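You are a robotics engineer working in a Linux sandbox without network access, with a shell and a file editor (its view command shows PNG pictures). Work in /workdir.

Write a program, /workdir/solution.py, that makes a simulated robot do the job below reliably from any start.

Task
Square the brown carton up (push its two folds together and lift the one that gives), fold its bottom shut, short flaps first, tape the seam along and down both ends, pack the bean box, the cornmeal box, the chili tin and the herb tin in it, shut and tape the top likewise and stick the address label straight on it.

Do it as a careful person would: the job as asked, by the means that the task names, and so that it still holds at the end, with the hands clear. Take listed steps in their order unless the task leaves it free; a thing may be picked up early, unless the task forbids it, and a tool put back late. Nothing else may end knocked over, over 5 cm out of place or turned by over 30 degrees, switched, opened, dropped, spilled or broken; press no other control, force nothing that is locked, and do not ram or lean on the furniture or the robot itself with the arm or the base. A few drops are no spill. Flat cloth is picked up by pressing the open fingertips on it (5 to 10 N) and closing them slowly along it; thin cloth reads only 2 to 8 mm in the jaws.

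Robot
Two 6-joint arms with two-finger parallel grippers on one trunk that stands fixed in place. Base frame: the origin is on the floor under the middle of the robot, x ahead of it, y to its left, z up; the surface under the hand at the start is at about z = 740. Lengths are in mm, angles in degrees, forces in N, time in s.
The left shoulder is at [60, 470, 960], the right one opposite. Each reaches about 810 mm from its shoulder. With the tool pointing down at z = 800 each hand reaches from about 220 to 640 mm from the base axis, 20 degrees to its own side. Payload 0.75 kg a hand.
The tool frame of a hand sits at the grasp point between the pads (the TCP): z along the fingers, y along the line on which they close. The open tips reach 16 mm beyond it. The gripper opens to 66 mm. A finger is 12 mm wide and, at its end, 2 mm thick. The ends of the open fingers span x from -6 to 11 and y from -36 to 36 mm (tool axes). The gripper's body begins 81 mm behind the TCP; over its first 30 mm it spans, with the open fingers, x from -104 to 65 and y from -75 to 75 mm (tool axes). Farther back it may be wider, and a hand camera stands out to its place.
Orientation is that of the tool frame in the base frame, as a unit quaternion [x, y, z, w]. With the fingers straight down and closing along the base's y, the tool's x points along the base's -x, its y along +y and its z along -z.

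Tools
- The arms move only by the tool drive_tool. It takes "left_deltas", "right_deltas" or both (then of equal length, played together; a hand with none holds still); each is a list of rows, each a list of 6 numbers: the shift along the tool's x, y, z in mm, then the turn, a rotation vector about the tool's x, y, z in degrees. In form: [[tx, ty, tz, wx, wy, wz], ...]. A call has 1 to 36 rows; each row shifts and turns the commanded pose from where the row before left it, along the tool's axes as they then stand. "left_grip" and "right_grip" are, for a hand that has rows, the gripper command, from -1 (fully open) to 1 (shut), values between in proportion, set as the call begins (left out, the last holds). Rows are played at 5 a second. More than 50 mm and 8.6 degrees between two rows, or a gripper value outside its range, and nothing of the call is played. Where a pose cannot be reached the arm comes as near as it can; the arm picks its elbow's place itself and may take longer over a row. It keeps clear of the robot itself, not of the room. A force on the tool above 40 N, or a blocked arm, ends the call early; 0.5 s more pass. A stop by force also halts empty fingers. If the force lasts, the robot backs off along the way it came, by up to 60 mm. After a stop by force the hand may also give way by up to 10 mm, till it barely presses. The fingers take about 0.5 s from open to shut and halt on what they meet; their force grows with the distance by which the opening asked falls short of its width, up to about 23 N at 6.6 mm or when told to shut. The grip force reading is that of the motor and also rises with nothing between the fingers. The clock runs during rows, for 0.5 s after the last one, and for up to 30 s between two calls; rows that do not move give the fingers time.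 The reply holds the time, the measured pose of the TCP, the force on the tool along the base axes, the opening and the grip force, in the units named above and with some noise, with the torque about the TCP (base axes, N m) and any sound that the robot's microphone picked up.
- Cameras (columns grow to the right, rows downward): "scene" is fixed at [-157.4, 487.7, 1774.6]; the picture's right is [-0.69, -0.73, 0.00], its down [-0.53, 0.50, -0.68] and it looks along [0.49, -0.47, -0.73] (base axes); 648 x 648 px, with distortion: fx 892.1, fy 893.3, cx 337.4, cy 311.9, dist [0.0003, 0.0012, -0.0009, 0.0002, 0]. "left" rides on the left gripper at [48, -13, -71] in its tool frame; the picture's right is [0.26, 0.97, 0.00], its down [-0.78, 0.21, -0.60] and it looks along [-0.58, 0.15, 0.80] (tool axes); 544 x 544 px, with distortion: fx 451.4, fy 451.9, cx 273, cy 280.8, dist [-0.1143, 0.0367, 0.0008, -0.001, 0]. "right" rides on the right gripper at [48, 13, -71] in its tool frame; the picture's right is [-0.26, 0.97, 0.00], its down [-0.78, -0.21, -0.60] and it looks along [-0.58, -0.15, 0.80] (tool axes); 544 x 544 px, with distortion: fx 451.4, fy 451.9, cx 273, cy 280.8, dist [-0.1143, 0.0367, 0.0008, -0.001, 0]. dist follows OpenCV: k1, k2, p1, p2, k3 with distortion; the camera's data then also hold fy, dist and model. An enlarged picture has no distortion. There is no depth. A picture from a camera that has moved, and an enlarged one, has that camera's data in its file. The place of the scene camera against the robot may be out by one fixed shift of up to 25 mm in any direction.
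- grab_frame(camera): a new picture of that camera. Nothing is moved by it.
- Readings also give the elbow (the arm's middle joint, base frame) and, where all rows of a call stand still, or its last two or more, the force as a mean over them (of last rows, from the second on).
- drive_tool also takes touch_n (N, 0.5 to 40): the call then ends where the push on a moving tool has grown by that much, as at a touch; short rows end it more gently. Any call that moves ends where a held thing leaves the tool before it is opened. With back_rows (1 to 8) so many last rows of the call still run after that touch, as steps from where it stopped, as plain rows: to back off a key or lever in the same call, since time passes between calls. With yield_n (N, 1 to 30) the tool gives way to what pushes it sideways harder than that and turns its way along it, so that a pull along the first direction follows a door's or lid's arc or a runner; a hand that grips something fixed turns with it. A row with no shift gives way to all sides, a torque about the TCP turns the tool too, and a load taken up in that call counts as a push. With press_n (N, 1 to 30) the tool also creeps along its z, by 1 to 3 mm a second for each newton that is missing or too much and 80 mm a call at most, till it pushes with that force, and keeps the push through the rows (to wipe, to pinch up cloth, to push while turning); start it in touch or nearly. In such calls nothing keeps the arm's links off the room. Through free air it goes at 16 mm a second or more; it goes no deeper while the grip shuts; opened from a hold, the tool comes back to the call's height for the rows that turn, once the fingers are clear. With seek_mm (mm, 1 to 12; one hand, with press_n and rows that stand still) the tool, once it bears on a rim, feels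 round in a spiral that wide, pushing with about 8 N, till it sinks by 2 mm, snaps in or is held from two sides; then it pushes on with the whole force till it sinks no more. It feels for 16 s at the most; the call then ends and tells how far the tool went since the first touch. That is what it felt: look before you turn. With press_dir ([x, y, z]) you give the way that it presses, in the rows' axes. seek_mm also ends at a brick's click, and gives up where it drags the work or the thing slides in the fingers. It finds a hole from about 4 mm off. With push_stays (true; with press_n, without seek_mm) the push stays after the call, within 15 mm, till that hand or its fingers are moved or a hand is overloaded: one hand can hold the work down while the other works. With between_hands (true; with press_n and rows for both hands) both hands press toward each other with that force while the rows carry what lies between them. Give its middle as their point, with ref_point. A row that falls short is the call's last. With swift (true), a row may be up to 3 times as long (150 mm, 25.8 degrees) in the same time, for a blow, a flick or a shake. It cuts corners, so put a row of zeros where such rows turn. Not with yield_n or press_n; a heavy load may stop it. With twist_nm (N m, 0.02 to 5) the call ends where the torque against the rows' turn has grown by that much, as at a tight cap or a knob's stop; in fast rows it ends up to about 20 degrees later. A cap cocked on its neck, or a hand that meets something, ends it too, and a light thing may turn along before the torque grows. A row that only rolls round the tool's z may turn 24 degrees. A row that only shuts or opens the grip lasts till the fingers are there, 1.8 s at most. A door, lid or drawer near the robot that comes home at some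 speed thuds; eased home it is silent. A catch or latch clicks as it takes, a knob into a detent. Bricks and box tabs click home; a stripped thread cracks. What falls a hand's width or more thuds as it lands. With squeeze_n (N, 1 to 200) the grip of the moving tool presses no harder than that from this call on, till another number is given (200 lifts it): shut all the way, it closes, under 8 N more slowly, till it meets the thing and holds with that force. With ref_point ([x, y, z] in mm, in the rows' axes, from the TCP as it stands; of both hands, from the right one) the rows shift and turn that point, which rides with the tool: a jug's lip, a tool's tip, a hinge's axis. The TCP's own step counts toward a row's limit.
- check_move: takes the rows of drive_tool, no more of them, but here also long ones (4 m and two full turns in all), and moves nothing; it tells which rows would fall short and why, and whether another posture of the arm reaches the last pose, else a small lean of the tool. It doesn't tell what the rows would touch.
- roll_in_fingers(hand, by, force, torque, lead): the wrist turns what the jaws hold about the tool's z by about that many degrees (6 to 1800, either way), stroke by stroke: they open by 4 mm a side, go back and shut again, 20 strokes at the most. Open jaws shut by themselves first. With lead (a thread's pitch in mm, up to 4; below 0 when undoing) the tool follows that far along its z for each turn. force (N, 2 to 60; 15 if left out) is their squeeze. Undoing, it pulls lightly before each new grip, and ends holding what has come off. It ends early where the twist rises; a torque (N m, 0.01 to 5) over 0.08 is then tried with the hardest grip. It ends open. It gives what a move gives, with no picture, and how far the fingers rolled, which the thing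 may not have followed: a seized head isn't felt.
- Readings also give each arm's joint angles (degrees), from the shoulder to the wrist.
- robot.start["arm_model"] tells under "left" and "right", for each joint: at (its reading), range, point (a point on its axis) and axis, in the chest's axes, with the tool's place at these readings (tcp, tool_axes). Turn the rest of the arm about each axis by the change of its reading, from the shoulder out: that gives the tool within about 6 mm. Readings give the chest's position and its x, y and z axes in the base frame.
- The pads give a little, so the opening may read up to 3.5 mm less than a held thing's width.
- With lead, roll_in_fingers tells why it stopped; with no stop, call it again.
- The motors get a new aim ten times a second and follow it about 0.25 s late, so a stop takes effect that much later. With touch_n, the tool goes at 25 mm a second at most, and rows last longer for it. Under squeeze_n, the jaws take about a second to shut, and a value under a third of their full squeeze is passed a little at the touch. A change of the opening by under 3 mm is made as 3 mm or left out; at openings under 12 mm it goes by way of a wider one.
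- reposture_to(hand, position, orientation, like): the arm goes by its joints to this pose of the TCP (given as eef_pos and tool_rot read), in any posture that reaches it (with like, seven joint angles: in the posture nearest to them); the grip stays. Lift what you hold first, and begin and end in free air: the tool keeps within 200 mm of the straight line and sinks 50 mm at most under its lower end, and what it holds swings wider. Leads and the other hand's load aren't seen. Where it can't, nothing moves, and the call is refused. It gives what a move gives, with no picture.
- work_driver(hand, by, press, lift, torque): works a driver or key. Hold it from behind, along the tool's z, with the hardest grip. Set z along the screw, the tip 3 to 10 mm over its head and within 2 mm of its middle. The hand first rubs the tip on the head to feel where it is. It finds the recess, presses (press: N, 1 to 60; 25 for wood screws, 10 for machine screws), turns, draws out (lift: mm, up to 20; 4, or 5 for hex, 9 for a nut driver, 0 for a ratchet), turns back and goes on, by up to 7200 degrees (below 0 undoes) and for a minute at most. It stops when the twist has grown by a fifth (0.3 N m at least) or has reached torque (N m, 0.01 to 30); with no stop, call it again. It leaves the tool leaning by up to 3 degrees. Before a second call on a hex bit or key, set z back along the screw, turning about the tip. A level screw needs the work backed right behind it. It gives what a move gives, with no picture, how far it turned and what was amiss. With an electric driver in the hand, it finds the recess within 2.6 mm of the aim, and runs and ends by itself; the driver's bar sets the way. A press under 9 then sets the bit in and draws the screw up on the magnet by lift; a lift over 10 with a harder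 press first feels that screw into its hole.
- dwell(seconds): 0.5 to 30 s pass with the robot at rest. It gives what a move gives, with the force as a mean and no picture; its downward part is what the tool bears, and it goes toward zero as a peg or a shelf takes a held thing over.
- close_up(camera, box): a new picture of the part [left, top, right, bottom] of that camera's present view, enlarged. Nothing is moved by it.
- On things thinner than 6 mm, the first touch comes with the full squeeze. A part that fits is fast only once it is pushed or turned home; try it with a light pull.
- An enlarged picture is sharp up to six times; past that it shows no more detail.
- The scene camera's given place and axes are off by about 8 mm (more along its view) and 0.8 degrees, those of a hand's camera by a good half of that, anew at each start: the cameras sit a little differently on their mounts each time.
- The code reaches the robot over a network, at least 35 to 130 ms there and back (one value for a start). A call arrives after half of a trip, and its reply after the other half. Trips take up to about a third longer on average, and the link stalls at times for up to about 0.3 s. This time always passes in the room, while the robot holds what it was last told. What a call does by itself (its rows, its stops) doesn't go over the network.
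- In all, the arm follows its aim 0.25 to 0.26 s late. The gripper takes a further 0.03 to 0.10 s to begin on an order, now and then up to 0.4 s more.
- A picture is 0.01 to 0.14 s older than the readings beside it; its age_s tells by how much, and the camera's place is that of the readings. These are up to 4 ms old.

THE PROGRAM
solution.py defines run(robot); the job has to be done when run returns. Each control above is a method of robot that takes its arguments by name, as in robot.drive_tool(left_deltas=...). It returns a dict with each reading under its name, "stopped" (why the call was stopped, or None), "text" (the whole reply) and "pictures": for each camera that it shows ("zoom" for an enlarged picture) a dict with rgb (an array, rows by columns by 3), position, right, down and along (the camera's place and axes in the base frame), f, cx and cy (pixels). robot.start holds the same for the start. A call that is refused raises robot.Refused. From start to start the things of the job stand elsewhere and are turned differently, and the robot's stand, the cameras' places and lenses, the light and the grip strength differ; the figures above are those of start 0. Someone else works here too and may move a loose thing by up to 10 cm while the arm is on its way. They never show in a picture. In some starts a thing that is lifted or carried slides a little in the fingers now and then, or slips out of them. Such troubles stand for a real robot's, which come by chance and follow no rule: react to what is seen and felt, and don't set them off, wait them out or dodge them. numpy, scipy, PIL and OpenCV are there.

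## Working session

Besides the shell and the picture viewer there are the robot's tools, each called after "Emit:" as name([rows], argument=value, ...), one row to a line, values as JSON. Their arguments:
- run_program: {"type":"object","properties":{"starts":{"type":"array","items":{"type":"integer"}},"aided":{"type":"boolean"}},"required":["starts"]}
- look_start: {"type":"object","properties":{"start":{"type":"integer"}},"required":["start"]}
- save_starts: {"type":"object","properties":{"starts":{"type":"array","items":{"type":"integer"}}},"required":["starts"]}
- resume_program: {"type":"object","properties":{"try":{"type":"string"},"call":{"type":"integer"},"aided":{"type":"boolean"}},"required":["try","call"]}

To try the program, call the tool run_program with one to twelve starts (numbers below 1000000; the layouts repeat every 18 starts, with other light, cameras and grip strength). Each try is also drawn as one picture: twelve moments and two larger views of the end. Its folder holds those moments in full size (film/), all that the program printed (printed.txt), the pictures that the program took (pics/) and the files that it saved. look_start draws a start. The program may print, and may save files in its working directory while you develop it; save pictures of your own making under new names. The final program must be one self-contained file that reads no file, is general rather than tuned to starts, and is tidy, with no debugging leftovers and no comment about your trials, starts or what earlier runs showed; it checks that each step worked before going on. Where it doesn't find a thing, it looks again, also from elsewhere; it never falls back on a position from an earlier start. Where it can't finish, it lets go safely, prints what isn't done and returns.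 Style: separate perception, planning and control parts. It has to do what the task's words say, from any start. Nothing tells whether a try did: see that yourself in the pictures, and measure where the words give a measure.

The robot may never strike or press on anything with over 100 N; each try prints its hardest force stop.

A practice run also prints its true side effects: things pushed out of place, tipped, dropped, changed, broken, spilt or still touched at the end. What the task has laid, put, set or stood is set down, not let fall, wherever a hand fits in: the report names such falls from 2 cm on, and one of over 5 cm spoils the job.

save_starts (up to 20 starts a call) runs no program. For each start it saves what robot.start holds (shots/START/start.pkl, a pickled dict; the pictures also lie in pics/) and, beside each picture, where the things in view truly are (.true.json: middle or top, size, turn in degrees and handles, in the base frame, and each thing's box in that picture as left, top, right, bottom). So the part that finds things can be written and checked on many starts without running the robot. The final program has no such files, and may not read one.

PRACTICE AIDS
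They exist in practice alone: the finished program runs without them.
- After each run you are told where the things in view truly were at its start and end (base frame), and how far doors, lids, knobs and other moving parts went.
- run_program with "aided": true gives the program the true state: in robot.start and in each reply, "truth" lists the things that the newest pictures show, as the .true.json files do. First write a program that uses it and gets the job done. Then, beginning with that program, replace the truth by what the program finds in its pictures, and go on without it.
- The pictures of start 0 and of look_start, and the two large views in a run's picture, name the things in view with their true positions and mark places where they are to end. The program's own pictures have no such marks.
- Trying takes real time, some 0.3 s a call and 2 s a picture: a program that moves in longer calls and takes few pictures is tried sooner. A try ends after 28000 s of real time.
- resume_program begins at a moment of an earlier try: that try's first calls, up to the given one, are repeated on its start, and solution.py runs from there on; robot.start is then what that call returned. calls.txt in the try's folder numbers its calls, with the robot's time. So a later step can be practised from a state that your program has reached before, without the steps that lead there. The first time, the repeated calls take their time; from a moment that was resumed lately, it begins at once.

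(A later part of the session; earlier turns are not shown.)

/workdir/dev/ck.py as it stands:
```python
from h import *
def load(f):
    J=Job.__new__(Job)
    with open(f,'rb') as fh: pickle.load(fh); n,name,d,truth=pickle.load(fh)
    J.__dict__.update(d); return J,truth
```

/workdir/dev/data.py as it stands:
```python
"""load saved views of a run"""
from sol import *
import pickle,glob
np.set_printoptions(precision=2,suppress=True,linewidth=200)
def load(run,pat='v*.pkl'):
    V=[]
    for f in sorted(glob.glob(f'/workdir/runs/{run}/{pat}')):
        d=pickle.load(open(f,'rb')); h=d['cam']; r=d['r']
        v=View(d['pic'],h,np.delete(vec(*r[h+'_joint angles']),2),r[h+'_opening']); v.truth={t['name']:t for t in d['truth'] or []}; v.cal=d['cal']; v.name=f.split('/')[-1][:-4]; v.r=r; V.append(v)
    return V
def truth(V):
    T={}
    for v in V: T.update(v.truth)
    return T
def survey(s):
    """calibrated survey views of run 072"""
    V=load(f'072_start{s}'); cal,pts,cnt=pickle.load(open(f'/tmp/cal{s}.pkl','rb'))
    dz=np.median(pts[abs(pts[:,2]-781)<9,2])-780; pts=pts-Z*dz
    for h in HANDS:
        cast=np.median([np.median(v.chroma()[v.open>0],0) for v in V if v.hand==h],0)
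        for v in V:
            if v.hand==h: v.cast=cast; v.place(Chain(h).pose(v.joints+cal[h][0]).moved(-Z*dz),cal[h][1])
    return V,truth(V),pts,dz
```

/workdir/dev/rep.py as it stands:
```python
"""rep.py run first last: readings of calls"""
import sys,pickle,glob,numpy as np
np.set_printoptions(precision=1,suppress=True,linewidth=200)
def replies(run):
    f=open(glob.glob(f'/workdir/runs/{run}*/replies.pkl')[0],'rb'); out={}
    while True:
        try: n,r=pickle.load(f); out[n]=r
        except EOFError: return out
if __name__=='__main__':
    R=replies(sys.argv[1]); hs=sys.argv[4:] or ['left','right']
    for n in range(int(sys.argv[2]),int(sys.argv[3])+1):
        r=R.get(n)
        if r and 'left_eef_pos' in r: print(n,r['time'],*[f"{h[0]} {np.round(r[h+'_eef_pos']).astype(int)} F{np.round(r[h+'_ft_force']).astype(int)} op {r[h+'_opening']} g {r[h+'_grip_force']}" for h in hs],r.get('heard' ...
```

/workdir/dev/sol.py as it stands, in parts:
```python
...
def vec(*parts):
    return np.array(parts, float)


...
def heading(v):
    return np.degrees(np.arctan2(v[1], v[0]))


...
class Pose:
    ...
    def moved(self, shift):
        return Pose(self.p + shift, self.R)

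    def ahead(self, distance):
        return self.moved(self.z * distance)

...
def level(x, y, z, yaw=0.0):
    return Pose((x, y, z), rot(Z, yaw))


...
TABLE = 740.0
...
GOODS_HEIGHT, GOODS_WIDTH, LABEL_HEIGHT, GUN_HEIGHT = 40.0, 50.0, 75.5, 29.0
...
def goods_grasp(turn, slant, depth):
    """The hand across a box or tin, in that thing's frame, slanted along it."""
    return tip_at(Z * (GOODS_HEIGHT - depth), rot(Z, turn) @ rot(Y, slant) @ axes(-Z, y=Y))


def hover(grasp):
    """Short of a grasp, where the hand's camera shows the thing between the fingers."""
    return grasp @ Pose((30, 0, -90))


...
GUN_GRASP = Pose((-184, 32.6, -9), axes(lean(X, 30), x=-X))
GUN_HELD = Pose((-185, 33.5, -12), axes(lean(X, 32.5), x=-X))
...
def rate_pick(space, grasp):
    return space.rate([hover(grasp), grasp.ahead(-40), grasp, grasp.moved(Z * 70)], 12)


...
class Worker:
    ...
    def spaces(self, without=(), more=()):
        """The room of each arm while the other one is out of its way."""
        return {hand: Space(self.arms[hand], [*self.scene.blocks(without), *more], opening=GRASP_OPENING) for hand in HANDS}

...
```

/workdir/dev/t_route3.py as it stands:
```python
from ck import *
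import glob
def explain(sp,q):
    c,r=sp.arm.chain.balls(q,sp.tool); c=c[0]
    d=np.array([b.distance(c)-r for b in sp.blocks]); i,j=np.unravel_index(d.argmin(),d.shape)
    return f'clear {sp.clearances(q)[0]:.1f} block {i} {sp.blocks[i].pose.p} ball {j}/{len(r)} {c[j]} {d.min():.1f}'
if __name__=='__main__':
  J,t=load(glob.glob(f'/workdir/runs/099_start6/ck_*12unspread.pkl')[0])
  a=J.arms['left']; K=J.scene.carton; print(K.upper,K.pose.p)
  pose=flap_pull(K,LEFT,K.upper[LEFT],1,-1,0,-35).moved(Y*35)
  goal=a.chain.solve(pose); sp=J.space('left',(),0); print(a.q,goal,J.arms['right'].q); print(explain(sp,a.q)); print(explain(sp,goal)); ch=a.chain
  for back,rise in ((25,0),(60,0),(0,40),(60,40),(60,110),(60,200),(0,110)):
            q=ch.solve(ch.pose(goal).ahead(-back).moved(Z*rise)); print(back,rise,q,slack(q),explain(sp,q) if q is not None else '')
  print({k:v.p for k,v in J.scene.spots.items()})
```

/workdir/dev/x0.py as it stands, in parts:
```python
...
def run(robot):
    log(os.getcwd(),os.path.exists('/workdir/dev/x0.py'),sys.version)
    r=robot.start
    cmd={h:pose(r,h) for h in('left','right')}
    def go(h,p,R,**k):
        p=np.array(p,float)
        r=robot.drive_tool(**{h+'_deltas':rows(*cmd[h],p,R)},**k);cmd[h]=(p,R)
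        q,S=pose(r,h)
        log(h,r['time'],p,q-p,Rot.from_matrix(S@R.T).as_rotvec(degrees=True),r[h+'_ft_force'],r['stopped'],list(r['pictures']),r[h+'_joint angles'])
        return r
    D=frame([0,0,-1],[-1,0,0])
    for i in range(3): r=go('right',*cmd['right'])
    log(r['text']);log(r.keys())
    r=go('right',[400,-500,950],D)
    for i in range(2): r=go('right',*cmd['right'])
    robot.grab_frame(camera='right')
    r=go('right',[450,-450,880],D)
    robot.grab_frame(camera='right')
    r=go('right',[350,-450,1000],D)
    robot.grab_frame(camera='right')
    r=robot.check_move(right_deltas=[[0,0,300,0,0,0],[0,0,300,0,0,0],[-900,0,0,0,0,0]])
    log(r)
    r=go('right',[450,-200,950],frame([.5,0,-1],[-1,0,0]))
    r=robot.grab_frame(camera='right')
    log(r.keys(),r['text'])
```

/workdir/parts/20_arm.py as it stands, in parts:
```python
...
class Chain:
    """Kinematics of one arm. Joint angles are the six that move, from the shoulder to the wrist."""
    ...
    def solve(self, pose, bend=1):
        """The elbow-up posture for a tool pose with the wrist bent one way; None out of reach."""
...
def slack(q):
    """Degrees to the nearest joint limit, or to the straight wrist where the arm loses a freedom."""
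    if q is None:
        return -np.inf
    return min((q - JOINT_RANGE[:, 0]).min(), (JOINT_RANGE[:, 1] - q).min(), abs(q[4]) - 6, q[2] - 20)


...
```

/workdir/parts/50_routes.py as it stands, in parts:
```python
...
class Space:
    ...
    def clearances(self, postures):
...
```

```bash
cd /workdir; R=100_start6 N=1 ./last 3 480 v003_s.jpg v005_s.jpg v006_s.jpg v007_s.jpg v010_s.jpg v011_s.jpg; ./py dev/rep.py 100_start6 158 182 | cut -c1-170
```

```text
/workdir/runs/100_start6
real time 69 cpu 2
158 347.8 l [ 266   69 1073] F[-2  2 -1] op 66.0 g 0.0 r [ 384 -191 1032] F[2 2 1] op 65.8 g 0.0  
159 348.8 l [ 266   69 1073] F[-1  2 -1] op 66.0 g 0.0 r [ 382 -193 1026] F[2 3 2] op 65.8 g 0.0  
160 350.9 l [ 350  -86 1027] F[-3  4  1] op 26.2 g 0.0 r [ 381 -193 1025] F[2 2 1] op 65.8 g 0.1  
161 352.1 l [ 350  -86 1028] F[0 2 1] op 0.0 g 13.6 r [ 379 -193  954] F[0 0 2] op 65.8 g 0.0  
163 354.3 l [ 350  -87 1028] F[-1  2  0] op 0.0 g 13.3 r [ 381 -192  916] F[-2  1 12] op 65.8 g 0.1  
165 357.4 l [ 345 -127  992] F[-4  8  6] op 0.0 g 13.2 r [ 381 -192  916] F[-2 -1 12] op 65.6 g 0.1  
167 359.9 l [ 345 -128  992] F[-2  5  5] op 0.0 g 13.0 r [ 367 -290 1037] F[3 2 1] op 65.8 g 0.1  
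169 363.8 l [ 340 -120  929] F[ 3 -6  3] op 0.0 g 13.3 r [ 367 -291 1037] F[2 3 2] op 65.8 g 0.0  
171 369.1 l [ 340 -119  929] F[ 2 -5  2] op 0.0 g 13.8 r [ 396 -232 1028] F[1 0 2] op 0.0 g 19.0  
172 374.7 l [ 346 -114  927] F[1 0 0] op 0.0 g 13.4 r [ 412 -159  947] F[-4 -6 11] op 0.0 g 19.1  
174 378.5 l [ 346 -114  926] F[2 0 0] op 0.0 g 13.3 r [ 412 -158  948] F[-4 -4  9] op 0.0 g 18.8  
175 380.9 l [ 350  -67 1026] F[-1  1 -2] op 0.0 g 13.6 r [ 412 -157  945] F[-1 -1  6] op 0.0 g 19.5  
177 383.0 l [ 255   65 1073] F[ 3 -3  1] op 65.6 g 0.1 r [ 412 -157  945] F[-1 -2  6] op 0.0 g 19.2  
179 387.0 l [ 349   -6 1139] F[-4  4 -2] op 65.6 g 0.1 r [ 412 -157  945] F[-1 -1  6] op 0.0 g 19.2  
181 391.9 l [ 323  -95 1009] F[-2  6 -1] op 65.6 g 0.2 r [ 412 -157  945] F[0 0 6] op 0.0 g 19.0  
182 395.4 l [ 323 -101  933] F[ 1  0 28] op 65.3 g 0.2 r [ 411 -157  940] F[1 0 2] op 0.0 g 19.1  
```

View /workdir/pics/a.jpg

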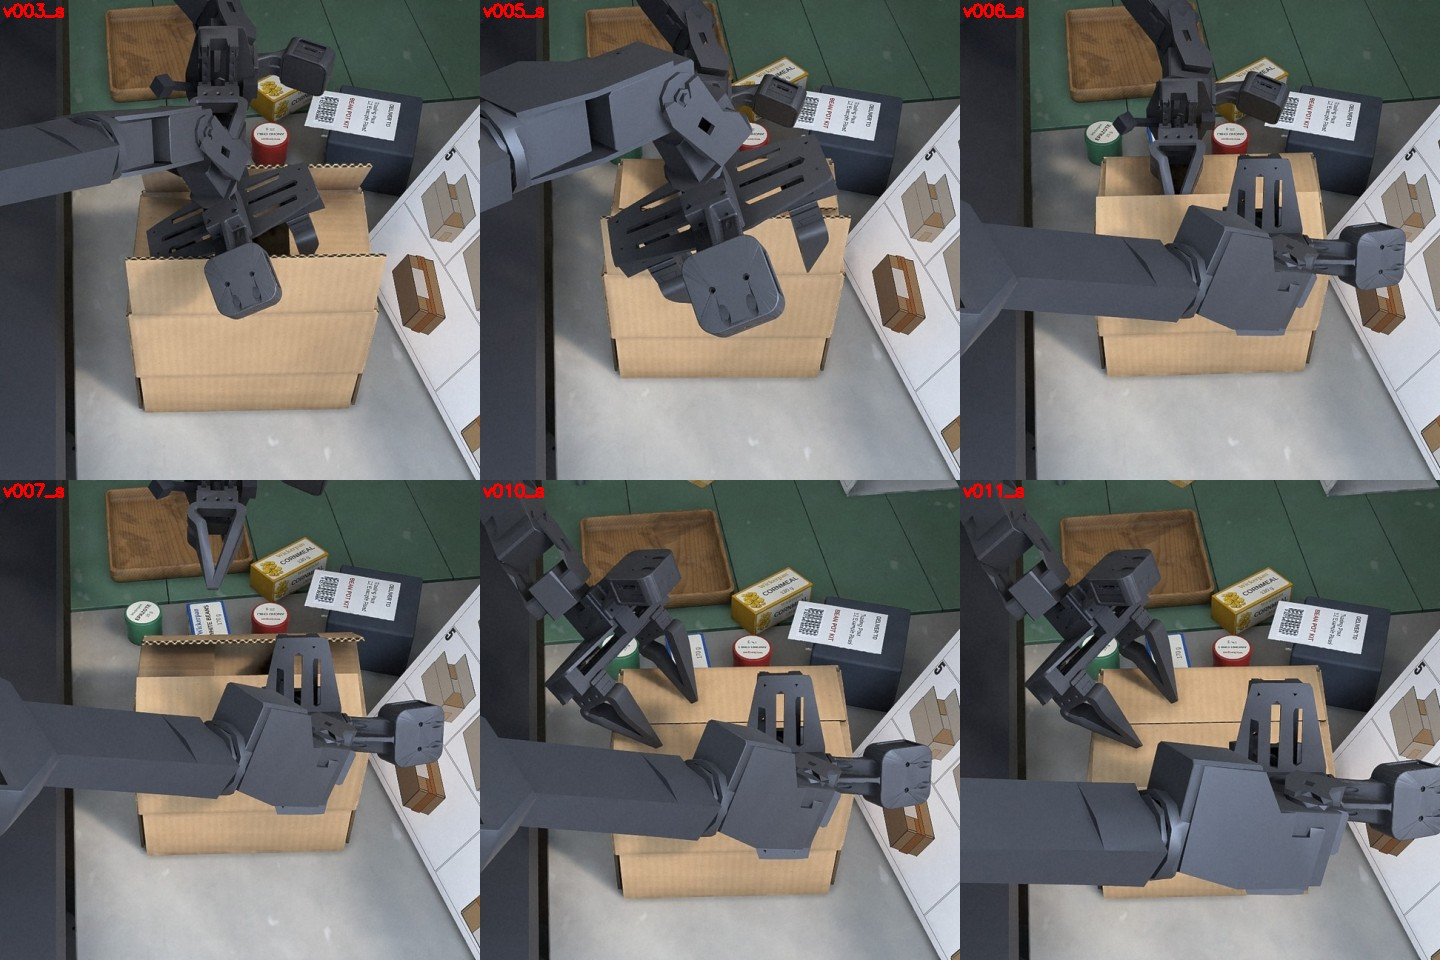

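```bash
cd /workdir; cat > dev/t_gunreach.py <<'E'
from h import *
import json,glob
ch=Chain('right')
for s in range(18):
    T={}
    for f in glob.glob(f'/workdir/shots/{s}/pics/*.true.json')+glob.glob(f'/workdir/shots/{s}/*.true.json'):
        d=json.load(open(f)); d=d if isinstance(d,list) else d.get('things',d)
        for t in d: T[t['name']]=t
    t=T.get('red tape gun')
    if not t: print(s,None); continue
    c=vec(*t['centre']); h=vec(*t['handles'][0])
    yaw=heading(c-h)-heading(vec(-141.5+234.6,50.5-32.6,0)); sp=level(0,0,TABLE,yaw); sp=level(*(c-sp.R@vec(-141.5,50.5,0))[:2],TABLE,yaw)
    G=sp.moved(Z*GUN_HEIGHT)
    print(s,sp.p[:2],round(yaw),*[ (lambda q: 'None' if q is None else f'{q[2]:.0f}/{q[4]:.0f}/{slack(q):.0f}')(ch.solve(p)) for p in ((G@GUN_GRASP).ahead(-90),G@GUN_GRASP,(G@GUN_GRASP).moved(Z*120),(G@GUN_HELD).moved(Z*7),(G@GUN_HELD).moved(Z*30),(G@GUN_HELD).moved(Z*70),(G@GUN_HELD).moved(Z*110),(G@GUN_HELD).ahead(-110))])
E
./py dev/t_gunreach.py; grep -B3 -A6 -m1 "RETRY" runs/099_start13/log.txt | cut -c1-250; grep "find red" runs/099_start13/log.txt
```

```text
0 None
1 None
2 None
3 None
4 None
5 None
6 None
7 None
8 None
9 None
10 None
11 None
12 None
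13 None
14 None
15 None
16 None
17 None
  at -8 slant 29 rock 8 tcp [-186   32  -11] roller [-130    9  -11] tilt -0 yaw -4 e [ 1  1 -1] Mz 0.88 F [-7  2 -7] 22.6 [ 378 -103]
  at -43 slant 28 rock 8 tcp [-186   33  -11] roller [-130    1  -46] tilt 0 yaw -5 e [0 0 3] Mz 0.42 F [-8  0  1] 22.6 [ 378 -103]
  roll N  -6R(-0) -8 -13 -18 -23R(0) -28 -33 -38R -43(0)
  RETRY a pose is out of the right arm's reach ['tape:1973', 'put_gun_back:1855', 'move:1306', 'waypoint:1208']
TROUBLE tape a pose is out of the right arm's reach ['attempt:1591', 'rc:51', 'recover:1606', 'put_gun_back:1855', 'move:1306', 'waypoint:1208']
   carton [384.0, -22.0, 866.0] 176.0 90 in [378.0, -98.0, 911.0] kb=90 kt=-1 kw=92 fb=90 ft=2 lb=90 lt=-0 lw=88 rb=90 rt=0 rw=88
   est [375.7 -98.5 916.5] yaw -6.4 corner 88.0 [90.  92.5 89.1 90.1]
real time 656 cpu 30
   find red [ 530.4 -481.6  740. ] 5.4 score 1.69
```

```bash
cd /workdir; ls shots shots/2 shots/2/pics; sed -n 1,40p dev/t_sites.py; python3 -c "
import json;d=json.load(open('/workdir/shots/2/pics/000_scene.true.json'));print(str(d)[:600])" 2>&1 | tail -1
```

```text
shots:
0
1
10
11
12
13
14
15
16
17
2
3
4
5
6
7
8
9

shots/2:
pics
start.pkl

shots/2/pics:
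000_left.json
000_left.png
000_left.true.json
000_right.json
000_right.png
000_right.true.json
000_scene.json
000_scene.png
000_scene.true.json
from data import *
import sys,time
def draw(sc,room,moves):
    im=np.full((560,1300,3),255,np.uint8); px=lambda p:(int(520-p[1]),int(760-p[0]))
    for p in sc.bare: cv2.circle(im,px(p),2,(200,230,200),-1)
    def box(b,c,t=1): cv2.polylines(im,[cv2.convexHull(np.array([px(p) for p in b.corners()]))],True,c,t)
    for b in room: box(b,(255,200,120))
    for b in sc.blocks(['table'])[1:]: box(b,(0,0,0),2)
    for n,a,b in moves: box(blocks_of(GOODS[n],a)[0],(0,0,255)); cv2.line(im,px(a.p),px(b.p),(0,0,255))
    return cv2.resize(im,None,fx=.5,fy=.5,interpolation=cv2.INTER_AREA)
class Virt(Job):
    def __init__(s,sc): s.scene=sc; s.arms={h:Arm(h) for h in HANDS}; s.moves=[]
    def park(s,*h): pass
    def pick(s,h,n,g,k=BASE):
        if k.gap(BASE)[1]>1: print('    skew',rotvec(k.R).round())
    def set_down(s,h,n,g,p): print('   ',n,h,p.p[:2].round(),round(p.yaw),'slant',round(np.degrees(np.arccos(-g.z[2])))); s.moves.append((n,s.scene.spots[n],p)); s.scene.spots[n]=p
if __name__=='__main__':
  ims=[]
  for s in sys.argv[1:]:
    J=Virt(pickle.load(open(f'/tmp/scene{s}.pkl','rb'))); t=time.time()
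    try: J.make_room()
    except Trouble as e: print(e)
    si=J.sites; S=J.spaces([*GOODS,'flat carton','table'])
    print(s,[(v.p[:2].round().tolist(),round(v.yaw)) for v in si],round(rate_squaring(S,si.flat,si.tube)),round(rate_station(S,si.station)),round(time.time()-t,1))
    ims.append(draw(J.scene,working_room(si,J.scene.spots['flat carton']),J.moves))
  while len(ims)%2: ims.append(ims[0]*0)
  cv2.imwrite('pics/a.jpg',np.vstack([np.hstack(ims[i:i+2]) for i in range(0,len(ims),2)]))
{'time_s': 0.0, 'things': [{'name': 'brown carton', 'centre': [372.0, -157.0, 742.0], 'size': [220.0, 101.0, 4.0], 'yaw': -90.0, 'tilt': 0, 'foot_top_z': [740.0, 743.0]}, {'name': 'bean box', 'centre': [282.0, 28.0, 760.0], 'size': [105.0, 50.0, 40.0], 'yaw': 0.0, 'tilt': 0, 'foot_top_z': [740.0, 780.0], 'box': [194, 279, 271, 330]}, {'name': 'brown carton inside', 'top': [327.0, -157.0, 818.0], 'size': [208.0, 138.0], 'yaw': -90.0}, {'name': 'cornmeal box', 'centre': [417.0, 28.0, 760.0], 'size': [105.0, 50.0, 40.0], 'yaw': 0.0, 'tilt': 0, 'foot_top_z': [740.0, 780.0], 'box': [284, 268, 357, 
```

```bash
cd /workdir; ls /tmp/scene*.pkl; cat > dev/t_gunreach.py <<'E'
from ck import *
import json,glob
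ch=Chain('right'); seen={}
for f in sorted(glob.glob('/workdir/runs/09[5-9]_start*/ck_*01make_room.pkl')):
    s=int(f.split('_start')[1].split('/')[0]); 
    try: seen[s]=load(f)[0].scene.spots['tape gun']
    except Exception as e: pass
for s,sp in sorted(seen.items()):
    G=sp.moved(Z*GUN_HEIGHT)
    print(s,sp.p[:2],round(sp.yaw),*[ (lambda q: 'None' if q is None else f'{q[2]:.0f}/{q[4]:.0f}/{slack(q):.0f}')(ch.solve(p)) for p in ((G@GUN_GRASP).ahead(-90),G@GUN_GRASP,(G@GUN_GRASP).moved(Z*120),(G@GUN_HELD).moved(Z*7),(G@GUN_HELD).moved(Z*30),(G@GUN_HELD).moved(Z*70),(G@GUN_HELD).moved(Z*110),(G@GUN_HELD).ahead(-110))])
E
./py dev/t_gunreach.py; grep -n "put_gun_back" -A0 runs/099_start13/sol_used.txt; sed -n 1850,1858p runs/099_start13/sol_used.txt
```

```text
/tmp/scene11.pkl
/tmp/scene12.pkl
/tmp/scene13.pkl
/tmp/scene5.pkl
/tmp/scene7.pkl
/tmp/scene9.pkl
0 [ 583.2 -581.6] 5 147/18/12 140/16/10 137/23/17 142/19/13 142/17/11 142/16/10 140/19/13 151/21/15
1 [ 664.8 -578.4] 9 130/21/15 122/15/9 120/27/21 124/16/10 124/16/10 124/19/13 123/23/17 134/22/16
2 [ 536.  -575.2] 6 155/22/16 149/21/15 146/25/19 151/24/11 151/21/15 150/18/12 148/22/16 158/26/20
3 [ 596.8 -478.4] 10 150/10/4 142/14/8 139/18/12 143/17/9 144/13/7 143/8/2 141/12/6 153/11/5
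4 [ 595.2 -532.8] 24 136/33/27 132/24/18 129/36/30 133/26/20 133/27/21 133/29/23 131/34/28 138/36/30
5 [ 583.2 -682.4] 5 135/29/23 129/21/15 126/33/27 130/23/17 130/23/17 130/26/20 128/31/25 137/32/26
6 [ 533.6 -582.4] 2 157/17/11 151/20/10 147/22/16 152/24/7 153/19/13 152/15/9 150/18/12 160/21/15
7 [ 588.  -557.6] 16 141/28/22 136/21/15 133/32/26 137/23/17 137/23/17 137/25/19 135/29/23 144/31/25
8 [ 634.4 -554.4] -10 140/8/2 132/7/1 129/18/12 133/11/5 134/7/1 133/6/-0 132/12/6 144/8/2
9 [ 550.4 -634.4] -3 152/17/11 145/17/11 141/22/16 146/21/14 146/17/11 146/14/8 144/18/12 155/20/14
10 [ 536.8 -581.6] 5 155/21/15 149/21/15 145/25/19 150/24/12 151/20/14 150/18/12 148/22/16 158/25/19
12 [ 575.2 -576.8] -1 152/10/4 144/15/9 141/18/12 146/19/7 146/14/8 145/8/2 144/12/6 156/11/5
13 [ 532.8 -482.4] 5 162/5/-1 155/22/-2 151/16/10 157/26/-3 157/19/0 156/7/1 154/9/3 166/7/1
1606:                self.put_gun_back()
--
1848:    def put_gun_back(self):
--
1973:            self.put_gun_back()
        if self.arms["right"].q[4] < 0:
            self.turn_wrist(gun_at(self.scene.carton, TOP, -HALF_LENGTH - CARD - ROLLER, 120).pose)
        self.travel("right", pose.moved(Z * 110), without=["tape gun"])
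        hands.move({"right": pose.moved(Z * 30)}, step=20)
        hands.settle("right")
        hands.move({"right": pose.moved(Z * 7)}, step=6)
        hands.grip("right", 40)
        self.arms["right"].load = None
        hands.move({"right": [pose.moved(Z * 7).ahead(-40), pose.ahead(-110)]}, step=15)
```

```bash
cd /workdir; cat parts/57_choices.py; grep -A22 "before 01" runs/099_start12/log.txt | cut -c1-200; ./py dev/t_sites.py 12 13 11 5 7 9
```

```text
# ======================================================================================================================
# Planning: where the work is done
# ======================================================================================================================

Sites = namedtuple("Sites", "flat tube station")


def gap_between(blocks, others):
    balls = np.vstack([block.balls(10) for block in blocks])
    return min((other.distance(balls[:, :3]) - balls[:, 3]).min() for other in others)


def rate_squaring(spaces, flat, tube):
    """How well the carton can be opened from one spot and bent over and picked up at another."""
    lying = Carton.lying(tube, 90)
    runs = (("left", [fold_stop(flat, 2), fold_stop(flat, 45), fold_stop(tube, 88)]),
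            ("right", [fold_hook(flat, 2), fold_hook(flat, 45), fold_hook(tube, 88), top_drag(tube, 90), top_drag(tube, 135)]),
            ("right", [(lying.pose @ flap_pinch(lying)).ahead(-back).moved(-Y * 7) for back in (0, 40)]))
    shapes = Carton.lying(flat, 2).blocks() + Carton.lying(tube, 135).blocks()
    return min(gap_between(shapes, spaces["left"].blocks), *(spaces[hand].rate(poses) for hand, poses in runs))


def upright_spot(station):
    """Where the carton stands once it is turned over: it is lower then, and the gun needs more room before it."""
    return level(408, station.p[1] - 5, TABLE, -2)


def rate_station(spaces, spot):
    """How well the standing carton can be shut, taped and turned over on a spot."""
    upright = upright_spot(spot)
    top, bottom = Carton.standing(upright, 90, (0,) * 4, True), Carton.standing(spot, 90, (0,) * 4, False)
    turn = (spot, 12, 90), (spot, 0, 90), (spot.moved(Z * 110), 0, 180), (upright, 0, 270), (upright, 12, 270)
    runs = [(hand, [wall_clamp(place, hand, gap, roll) for place, gap, roll in turn]) for hand in HANDS]
    for carton in (top, bottom):
        runs += [("left", [straddle(carton, -55, 0)]), ("left", [flap_push(carton, LEFT, angle, 0) for angle in (0, 40, 85)]),
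                 ("right", [flap_push(carton, RIGHT, angle, 0) for angle in (0, 40, 85)]),
                 ("right", [gun_at(carton, *place).pose for place in ((FAR, 140, -48), (FAR, 140, 40), (TOP, -110, 15))])]
    return min(gap_between(top.body(), spaces["left"].blocks), *(spaces[hand].rate(poses) for hand, poses in runs))


def choose_sites(spaces, found):
    """The spots for the flat carton, the lying tube and the standing carton that leave the arms most room."""
    def merit(flat, tube):
        effort = 0 if flat is found else 6 + norm(flat.p - level(395, -120, TABLE).p) / 30 + abs(flat.yaw) / 5
        return min(rate_squaring(spaces, flat, tube), 12) - effort - abs(tube.p[1] + 200) / 20

    flats = [level(x, y, TABLE, yaw) for x in (385, 400, 415) for y in (-200, -175, -150, -120, -90) for yaw in (0, -8)]
    pairs = [(flat, flat.moved(flat.y * (y - flat.p[1]))) for flat in flats + [found] * int(-13 < found.yaw < 6)
             for y in (-180, -200, -220) if y < flat.p[1] + 5]
    stations = [level(x, y, TABLE, yaw) for x in (380, 390) for y in (-145, -155, -165) for yaw in (-8, -2)]
    station = max(stations, key=lambda spot: min(rate_station(spaces, spot), 15) - abs(spot.p[1] + 155) / 20)
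    return Sites(*max(pairs, key=lambda pair: merit(*pair)), station)


def working_room(sites, found):
    """Blocks on the table that have to be free of goods."""
    room = [Box(found.blend(sites.flat, share), (-140, -275, 0), (140, 125, 50)) for share in np.linspace(0, 1, 4)]
    room += [Box(sites.flat, (-40, 0, 0), (40, HALF_LENGTH + 130, 50)), Box(sites.tube, (-140, -150, 0), (140, HALF_LENGTH + 65, 50))]
    return room + [Box(sites.station, (-160, -125, 0), (180, 125, 50)), Box(sites.station, (-55, 0, 0), (75, HALF_WIDTH + 135, 50)),
                   Box(upright_spot(sites.station), (-125, 0, 0), (0, HALF_WIDTH + 160, 50))]


def free_places(scene, name, room):
    """Spots on the bare table where a box or tin stands clear of the room and of all else, the nearest first."""
    kind, now = GOODS[name], scene.spots[name]
    length, width = kind.blocks[0][1][:2]
    rim = rectangle(length, width, GOODS_HEIGHT / 2)[::10]
    spots = [level(x, y, TABLE, yaw) for x, y in scene.bare[scene.bare.sum(1) % 20 == 0]
             for yaw in (range(0, 180, 30) if kind.period else [0])]
    points = np.array([spot @ rim for spot in spots])
    free = cKDTree(scene.bare).query(points[..., :2])[0].max(1) < 7.5
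    free &= points[..., 0].min(1) > 255
    for blocks, margin in ((room, 2), (scene.blocks((name, "table", "flat carton")), 32)):
        for block in blocks:
            free &= block.distance(points).min(1) > margin
    return sorted(itertools.compress(spots, free), key=lambda spot: norm(spot.p - now.p) + abs(wrap(spot.yaw - now.yaw, 180)) / 2)


def rate_pick(space, grasp):
    return space.rate([hover(grasp), grasp.ahead(-40), grasp, grasp.moved(Z * 70)], 12)


def best_grasp(space, spot, grasps):
    """The rating of the best of some grasps of a thing on a spot, and that grasp; the earlier one of equals."""
    return max(((rate_pick(space, spot @ grasp), grasp) for grasp in grasps), key=lambda pair: pair[0])


def goods_grasps(name, slants=(0, 12, -12, 24, -24, 36, -36, 48, -48)):
    return [goods_grasp(turn, slant, 20) for slant in slants for turn in range(0, 360, GOODS[name].period or 30)]


def ways_to_take(spaces, name, spot):
    """The roomiest ways to lift a box or tin, as hand, skew and grasp. A box rights itself in a hand that comes a little skew."""
    def rate(skews):
        return [(rate_pick(spaces[hand], spot @ skew @ grasp), hand, skew, grasp)
                for skew in skews for grasp in goods_grasps(name) for hand in HANDS]

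    rated = rate([Pose()])
    if GOODS[name].period and max(entry[0] for entry in rated) <= 6:
        rated += rate([Pose().turned(X, tilt, Z * GOODS_HEIGHT / 2).turned(Z, twist) for tilt in (0, 10, -10) for twist in (0, 12, -12)][1:])
    least = max(min(max(entry[0] for entry in rated) - 3, 6), -2)
    return [entry[1:] for entry in rated if entry[0] > least]


def plan_shift(spaces, name, spot, places):
    """A way to lift a box or tin and the first of the places that it can be taken to; None if there is none."""
    ways = ways_to_take(spaces, name, spot)
    for place in places if ways else ():
        for (hand, skew, grasp), turn in itertools.product(ways, range(0, 360, GOODS[name].period or 90)):
            turned, chain = place.turned(Z, turn), spaces[hand].arm.chain
            first, last = chain.solve(spot @ skew @ grasp), chain.solve(turned @ grasp)
            if slack(last) > 3 and abs(last[5] - first[5]) < 150 and rate_pick(spaces[hand], turned @ grasp) > 9:
                return hand, skew, grasp, turned
    return None
== CK 67 before 01make_room t=139.7
   find blue [265.   51.8 740. ] -31.9 score 1.31
   find yellow [426.1   3.2 740. ] -0.4 score 1.31
   find yellow [431.1   7.5 740. ] -0.7 score 1.23
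  RETRY the cornmeal box is not in the hand ['make_room:1626', '<genexpr>:1626', 'bring:1555', 'shift:1546', 'pick:1519', 'check_hold:1526']
   find yellow [431.8   7.5 740. ] 0.5 score 1.32
   find yellow [436.8  13.2 740. ] 3.2 score 1.24
  RETRY the cornmeal box is not in the hand ['make_room:1626', '<genexpr>:1626', 'bring:1555', 'shift:1546', 'pick:1519', 'check_hold:1526']
   find yellow [436.8  12.5 740. ] 3.5 score 1.23
   find yellow [445.   33.2 740. ] 4.1 score 1.22
  RETRY the cornmeal box is not in the hand ['make_room:1626', '<genexpr>:1626', 'bring:1555', 'shift:1546', 'pick:1519', 'check_hold:1526']
   find red [260.4 -48.9 740. ] 0.0 score 1.14
TROUBLE make_room the goods could not be put aside ['attempt:1592', 'make_room:1629']
   carton [448.0, -228.0, 742.0] -129.0 0 in [413.0, -200.0, 818.0] kb=0 kt=0 kw=178 fb=0 ft=0 lb=0 lt=0 lw=2 rb=-0 rt=-0 rw=2
   est [ 445.6 -227.2  740. ] -127.9
real time 314 cpu 33
    bean box left [290. 170.] 90 slant 12
    skew [10.  1. 12.]
    cornmeal box left [600. 160.] 0 slant 24
    chili tin left [530. 250.] 0 slant 0
12 [([400.0, -175.0], -8), ([397.0, -200.0], -8), ([390.0, -165.0], -8)] 12 8 2.6
    cornmeal box left [480. 100.] 0 slant 0
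13 [([369.0, -58.0], -1), ([367.0, -200.0], -1), ([380.0, -145.0], -8)] 17 16 1.6
    bean box left [380. 260.] 0 slant 0
    chili tin left [290. 110.] 0 slant 0
    skew [  0.   0. -12.]
    cornmeal box left [530.  50.] -30 slant 24
11 [([374.0, -108.0], 0), ([374.0, -200.0], 0), ([380.0, -155.0], -8)] 17 22 2.7
    bean box right [320. -60.] 30 slant 0
    bean box left [590. 170.] 180 slant 12
    chili tin left [310. 110.] 0 slant 0
    herb tin left [400. 120.] 0 slant 0
    cornmeal box right [430.  10.] 90 slant 24
    cornmeal box left [560. 280.] 90 slant 0
5 [([385.0, -150.0], 0), ([385.0, -220.0], 0), ([380.0, -155.0], -8)] 11 13 9.9
    bean box left [330. 130.] 30 slant 0
    herb tin left [550. 270.] 0 slant 0
    skew [10.  1. 12.]
    cornmeal box left [610. 350.] -30 slant 48
7 [([400.0, -120.0], 0), ([400.0, -200.0], 0), ([380.0, -155.0], -8)] 20 22 2.5
    bean box left [310. 150.] 0 slant 0
    cornmeal box left [520. 200.] 60 slant 12
9 [([385.0, -120.0], 0), ([385.0, -200.0], 0), ([380.0, -155.0], -8)] 12 16 2.4
```

```bash
cd /workdir; ./py dev/rep.py 099_start12 80 112 left | cut -c1-150; R=099_start12 N=1 ./last 3 480 $(cd runs/099_start12; ls v*_left.jpg | tail -7 | head -6)
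```

```text
80 161.7 l [289 180 777] F[-1  1  5] op 49.2 g 9.8  
81 163.0 l [289 180 775] F[0 0 1] op 62.1 g 0.1  
82 164.4 l [287 169 868] F[ 0  0 -3] op 62.1 g 0.1  
83 168.7 l [364 -23 846] F[-4  8  0] op 66.0 g 0.0  
85 169.8 l [412  -6 814] F[-5  8  0] op 62.0 g 0.1  
86 170.8 l [408  -9 812] F[-3  5  1] op 62.0 g 0.1  
87 171.7 l [408  -8 812] F[-4  5  1] op 62.0 g 0.0  
88 173.1 l [418  -3 789] F[-8  7 15] op 63.4 g 2.9  
89 179.7 l [423  -3 790] F[-2 -2 15] op 50.3 g 10.9  
90 181.5 l [422   2 840] F[ 0  1 -2] op 15.9 g 0.1  
91 183.2 l [423   0 842] F[ 4 -7 -1] op 66.0 g 0.0  
92 186.5 l [ 389   56 1051] F[-4  3 -1] op 66.0 g 0.2  
94 191.7 l [364 -20 848] F[-3  8  0] op 66.0 g 0.1  
96 192.8 l [418  -3 815] F[-4  7  2] op 62.0 g 0.1  
97 193.7 l [413  -6 811] F[-4  8  0] op 62.0 g 0.1  
98 194.7 l [414  -1 802] F[ 2 -3 -2] op 62.0 g 0.2  
99 195.7 l [415  -2 811] F[ 1 -1 -2] op 62.0 g 0.0  
100 196.6 l [416  -6 816] F[-1  2 -1] op 62.0 g 0.1  
101 198.1 l [426   0 790] F[-7  6 12] op 62.7 g 1.3  
102 204.2 l [430  -2 792] F[ 1 -7 13] op 41.8 g 10.6  
103 206.6 l [428   5 845] F[ 0  0 -1] op 0.0 g 17.0  
104 208.3 l [430   5 845] F[ 3 -6 -1] op 65.8 g 0.1  
105 211.6 l [ 395   62 1050] F[-5  5 -4] op 65.8 g 0.1  
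107 216.5 l [359 -20 830] F[-3  7  0] op 65.8 g 0.0  
109 217.6 l [414   0 807] F[-4  8  1] op 61.8 g 0.0  
110 218.5 l [409  -2 806] F[ 1 -1  0] op 61.8 g 0.0  
111 219.5 l [409   1 799] F[ 3 -7 -2] op 61.8 g 0.2  
112 220.4 l [408   0 802] F[ 0 -1 -2] op 61.8 g 0.0  
/workdir/runs/099_start12
real time 314 cpu 33
```

View /workdir/pics/a.jpg

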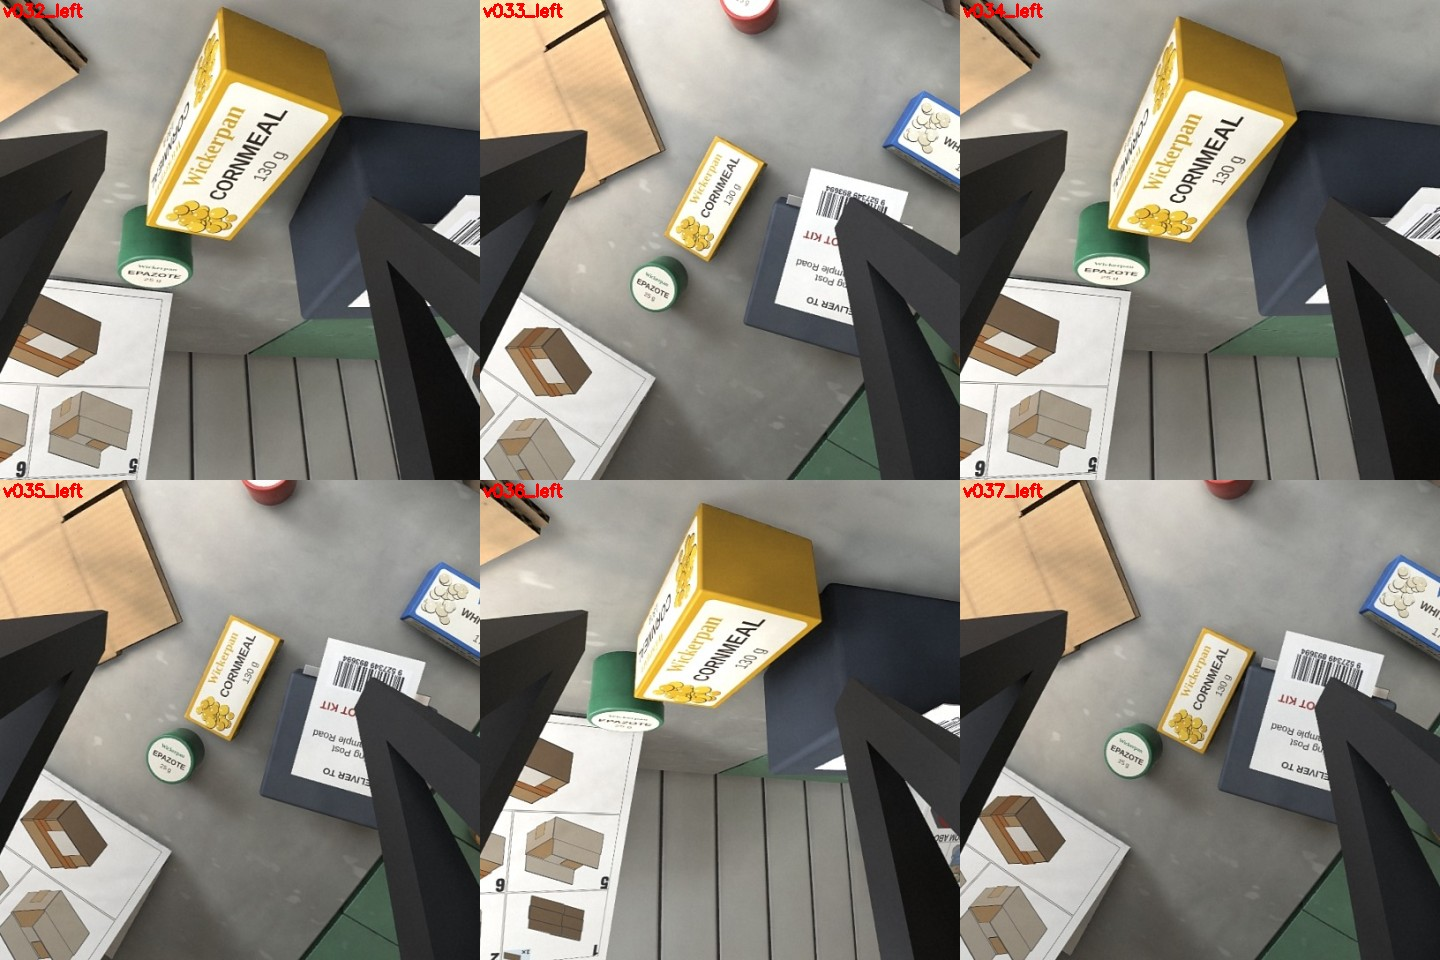

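```bash
cd /workdir; cat > dev/t_grasp.py <<'E'
from ck import *
import glob
from t_route3 import explain
J,t=load(glob.glob(f'/workdir/runs/099_start{sys.argv[1]}/ck_*01make_room.pkl')[0]); name=sys.argv[2]+' box'
for n in sys.argv[3:]: J.scene.spots.pop(n+' box')
print({k:(v.p[:2].round(),round(v.yaw)) for k,v in J.scene.spots.items()})
S=J.spaces([name]); spot=J.scene.spots[name]
for h in HANDS:
  for slant in (0,12,24,36,48,-12,-24,-36,-48):
    for turn in (0,180):
        g=spot@goods_grasp(turn,slant,20); P=[hover(g),g.ahead(-40),g,g.moved(Z*70)]; Q=[S[h].arm.chain.solve(p) for p in P]
        if any(q is None for q in Q): continue
        print(h,slant,turn,round(rate_pick(S[h],g),1),'slack',[round(slack(q)) for q in Q],Q[2].round(),S[h].clearances(Q).round(),explain(S[h],Q[2])[11:])
E
./py dev/t_grasp.py 12 cornmeal bean
```

```text
{'cornmeal box': (array([427.,   3.]), -1), 'chili tin': (array([259., -51.]), 0), 'herb tin': (array([536.,  -2.]), 0), 'label': (array([408., 121.]), 16), 'tape gun': (array([ 575., -577.]), -1), 'flat carton': (array([ 446., -227.]), -38)}
left 0 0 1.0 slack [16, 6, 4, 5] [52. 66. 33.  0. 81. 51.] [38. 15.  1. 27.] lock 7 [432.9 128.3 777.8] ball 31/47 [414.3  45.4 818. ] 1.0
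left 12 180 -2.5 slack [18, 18, 13, 19] [  56.   57.   53.  -11.   63. -121.] [47. 11. -3. 27.] block 7 [432.9 128.3 777.8] ball 18/47 [402.6  45.5 814. ] -2.5
left 24 180 -5.5 slack [27, 23, 17, 24] [  59.   53.   65.  -26.   53. -107.] [43.  6. -6. 26.] block 7 [432.9 128.3 777.8] ball 18/47 [391.9  45.6 807.7] -5.5
left 36 180 -2.6 slack [30, 24, 19, 26] [ 63.  51.  72. -45.  48. -89.] [36.  6. -3. 25.] block 7 [432.9 128.3 777.8] ball 18/47 [382.7  45.8 799.3] -2.6
left 48 180 -5.3 slack [30, 22, 17, 26] [ 66.  53.  76. -64.  49. -70.] [27.  7. -5. 23.] block 7 [432.9 128.3 777.8] ball 30/47 [392.9  45.6 808.5] -5.3
left -12 0 -2.5 slack [26, 17, 13, 18] [ 55.  57.  52. -11.  64.  59.] [32. 11. -3. 27.] block 7 [432.9 128.3 777.8] ball 31/47 [402.6  45.5 814. ] -2.5
left -24 0 -5.5 slack [30, 23, 17, 24] [ 59.  53.  64. -26.  53.  72.] [32.  6. -6. 26.] block 7 [432.9 128.3 777.8] ball 31/47 [391.9  45.6 807.7] -5.5
left -36 0 -2.6 slack [30, 24, 19, 26] [ 63.  51.  71. -44.  48.  90.] [31.  6. -3. 25.] block 7 [432.9 128.3 777.8] ball 31/47 [382.7  45.8 799.3] -2.6
left -48 0 -5.3 slack [27, 23, 18, 26] [ 66.  52.  76. -64.  49. 109.] [32.  7. -5. 23.] block 7 [432.9 128.3 777.8] ball 19/47 [392.9  45.6 808.5] -5.3
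right 12 180 -2.5 slack [16, 16, 12, 17] [  56.   58.   50.  -11.   65. -119.] [47. 11. -3. 27.] block 7 [432.9 128.3 777.8] ball 18/47 [402.6  45.5 814. ] -2.5
right 24 180 -5.5 slack [25, 21, 16, 22] [  60.   54.   61.  -26.   55. -106.] [43.  6. -6. 26.] block 7 [432.9 128.3 777.8] ball 18/47 [391.9  45.6 807.7] -5.5
right 36 180 -2.6 slack [28, 22, 17, 24] [ 63.  53.  69. -44.  50. -89.] [36.  6. -3. 25.] block 7 [432.9 128.3 777.8] ball 18/47 [382.7  45.8 799.3] -2.6
right 48 180 -5.3 slack [28, 21, 16, 24] [ 67.  54.  73. -62.  51. -72.] [27.  7. -5. 23.] block 7 [432.9 128.3 777.8] ball 30/47 [392.9  45.6 808.5] -5.3
right -12 0 -2.5 slack [24, 16, 11, 16] [ 56.  59.  48. -11.  66.  60.] [32. 11. -3. 27.] block 7 [432.9 128.3 777.8] ball 31/47 [402.6  45.5 814. ] -2.5
right -24 0 -5.5 slack [28, 21, 16, 22] [ 59.  54.  60. -25.  55.  73.] [32.  6. -6. 26.] block 7 [432.9 128.3 777.8] ball 31/47 [391.9  45.6 807.7] -5.5
right -36 0 -2.6 slack [28, 22, 17, 24] [ 63.  53.  68. -43.  50.  90.] [31.  6. -3. 25.] block 7 [432.9 128.3 777.8] ball 31/47 [382.7  45.8 799.3] -2.6
right -48 0 -5.3 slack [25, 21, 16, 24] [ 66.  54.  73. -62.  51. 108.] [32.  7. -5. 23.] block 7 [432.9 128.3 777.8] ball 19/47 [392.9  45.6 808.5] -5.3
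```

```bash
cd /workdir; cat > /tmp/a.py <<'E'
import sys; sys.path.insert(0,'/workdir/dev')
from rep import *
from scipy.spatial.transform import Rotation as Ro
R=replies('099_start12')
for n in list(range(70,76))+[86,87,88,99,100,101,112,113,114,115]:
    r=R.get(n)
    if r and 'left_tool_rot' in r:
        M=Ro.from_quat(r['left_tool_rot']).as_matrix(); print(n,np.round(r['left_eef_pos']),'F',np.array(r['left_ft_force'])@M,'M',np.round(100*np.array(r['left_moment'])@M),r['left_opening'])
E
./py /tmp/a.py
```

```text
70 [276.  47. 819.] F [5.8 1.9 0.9] M [ 5.  7. -5.] 62.0
71 [278.  46. 816.] F [4.4 2.5 0.6] M [ 2. -3. -6.] 62.0
72 [277.  48. 812.] F [-4.2 -2.9 -0.6] M [-1.  4.  6.] 62.0
73 [276.  48. 814.] F [1.6 0.2 1.9] M [-1. -3.  3.] 62.0
74 [278.  45. 815.] F [-1.3  0.3  1.4] M [-0.  6. -3.] 62.0
75 [270.  49. 779.] F [-0.2  0.1 -1.5] M [-3.  1. -1.] 62.0
86 [408.  -9. 812.] F [ 1.7  5.7 -0.6] M [-2. -0. -3.] 62.0
87 [408.  -8. 812.] F [ 2.2  5.9 -1. ] M [ 3.  1. -6.] 62.0
88 [418.  -3. 789.] F [  1.   10.6 -14.9] M [-51.  11.   2.] 63.4
99 [415.  -2. 811.] F [ 0.3 -1.2  2. ] M [6. 1. 5.] 62.0
100 [416.  -6. 816.] F [1.3 1.6 0.9] M [ 4. -1.  1.] 62.0
101 [426.  -0. 790.] F [  0.8   8.9 -11.5] M [-34.  11.   9.] 62.7
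112 [408.  -0. 802.] F [ 1.5 -1.4  1. ] M [4. 1. 9.] 61.8
113 [410.  -1. 807.] F [ 0.6 -3.1  0.9] M [ 3.  3. -3.] 61.8
114 [428.   5. 790.] F [ -3.1   6.2 -15. ] M [-55.   7.  12.] 62.7
115 [433.   1. 794.] F [-5.6 -0.2 -7.3] M [-0. -1.  5.] 12.2
```

```bash
cd /workdir; cat parts/00_head.py; sed -n 1,112p parts/10_geometry.py | grep -n "def \|class " ; grep -n "def find\b\|def find(" -A22 parts/45_finding.py
```

```text
"""Squares a carton up, tapes its bottom, packs it, tapes its top and labels it.

The file has five parts: geometry, models (of the arms and of the things), perception, planning and control; the
job that uses them comes last. Lengths are in mm, angles in degrees and forces in N, all in the base frame.
"""
import itertools
from collections import namedtuple

import cv2
import numpy as np
from scipy import ndimage, sparse
from scipy.sparse.csgraph import dijkstra
from scipy.spatial import cKDTree
from scipy.spatial.transform import Rotation


class Trouble(Exception):
    """A step did not go as planned."""
8:def vec(*parts):
12:def norm(v):
16:def unit(v):
21:def sind(angle):
25:def cosd(angle):
29:def heading(v):
33:def wrap(angle, period=360.0):
37:def rot(axis, angle):
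45:def rotvec(matrix):
49:def from_rotvec(v):
53:def axes(z, x=None, y=None):
61:def lean(toward, angle):
66:class Pose:
69:    def __init__(self, p=(0, 0, 0), R=None):
73:    def __matmul__(self, other):
83:    def inv(self):
86:    def moved(self, shift):
89:    def ahead(self, distance):
92:    def turned(self, axis, angle, about=None):
97:    def blend(self, other, share):
100:    def gap(self, other):
106:def level(x, y, z, yaw=0.0):
110:def nudge(six):
36:def find(views, kind, about, span, swing=180):
37-    """Where a thing of a kind stands within span of a level frame; None if it is not seen there."""
38-    reach = max(norm(points[:, :2]).max() for _, _, points in kind.marks)
39-    swing, step = min(swing, kind.period / 2), np.degrees(kind.cell / reach)
40-    spot, _ = slide(views, kind.marks, about, span, np.arange(-swing, swing + step, 1.5 * step), kind.cell)
41-    turns = np.linspace(-1, 1, 13) * step if kind.period else [0]
42-    spot, score = slide(views, kind.marks, spot, 1.5 * kind.cell, turns, max(0.7, kind.cell / 5))
43-    return spot if score > kind.least else None
44-
45-
46-def bare_places(views, flat):
47-    """Points of the table, 10 mm apart, that were seen and have no wooden tray near them; flat is the carton's spot."""
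48-    grid = np.stack(np.meshgrid(np.arange(240, 700, 10), np.arange(-200, 520, 10), [TABLE + 10], indexing="ij"), -1)[:, :, 0]
49-    seen = np.any([view.sees(grid) for view in views], 0)
50-    brown = plan_picture(views, "brown", grid) * (blocks_of(FLAT, flat)[0].distance(grid) > 10)
51-    wooden = ndimage.binary_opening(ndimage.uniform_filter(brown, 3) > 0.3, np.ones((7, 7)))
52-    return grid[seen & ~ndimage.binary_dilation(wooden, iterations=2)][:, :2]
53-
54-
55-def outline(view, solids):
56-    """Points on the outer outline of convex solids, as mixes of their corners, with their pixels and outward normals."""
57-    mask, pixels, first, rows = np.zeros((view.size,) * 2, np.float32), view.project(np.vstack(solids)), 0, []
58-    for corners in solids:
```

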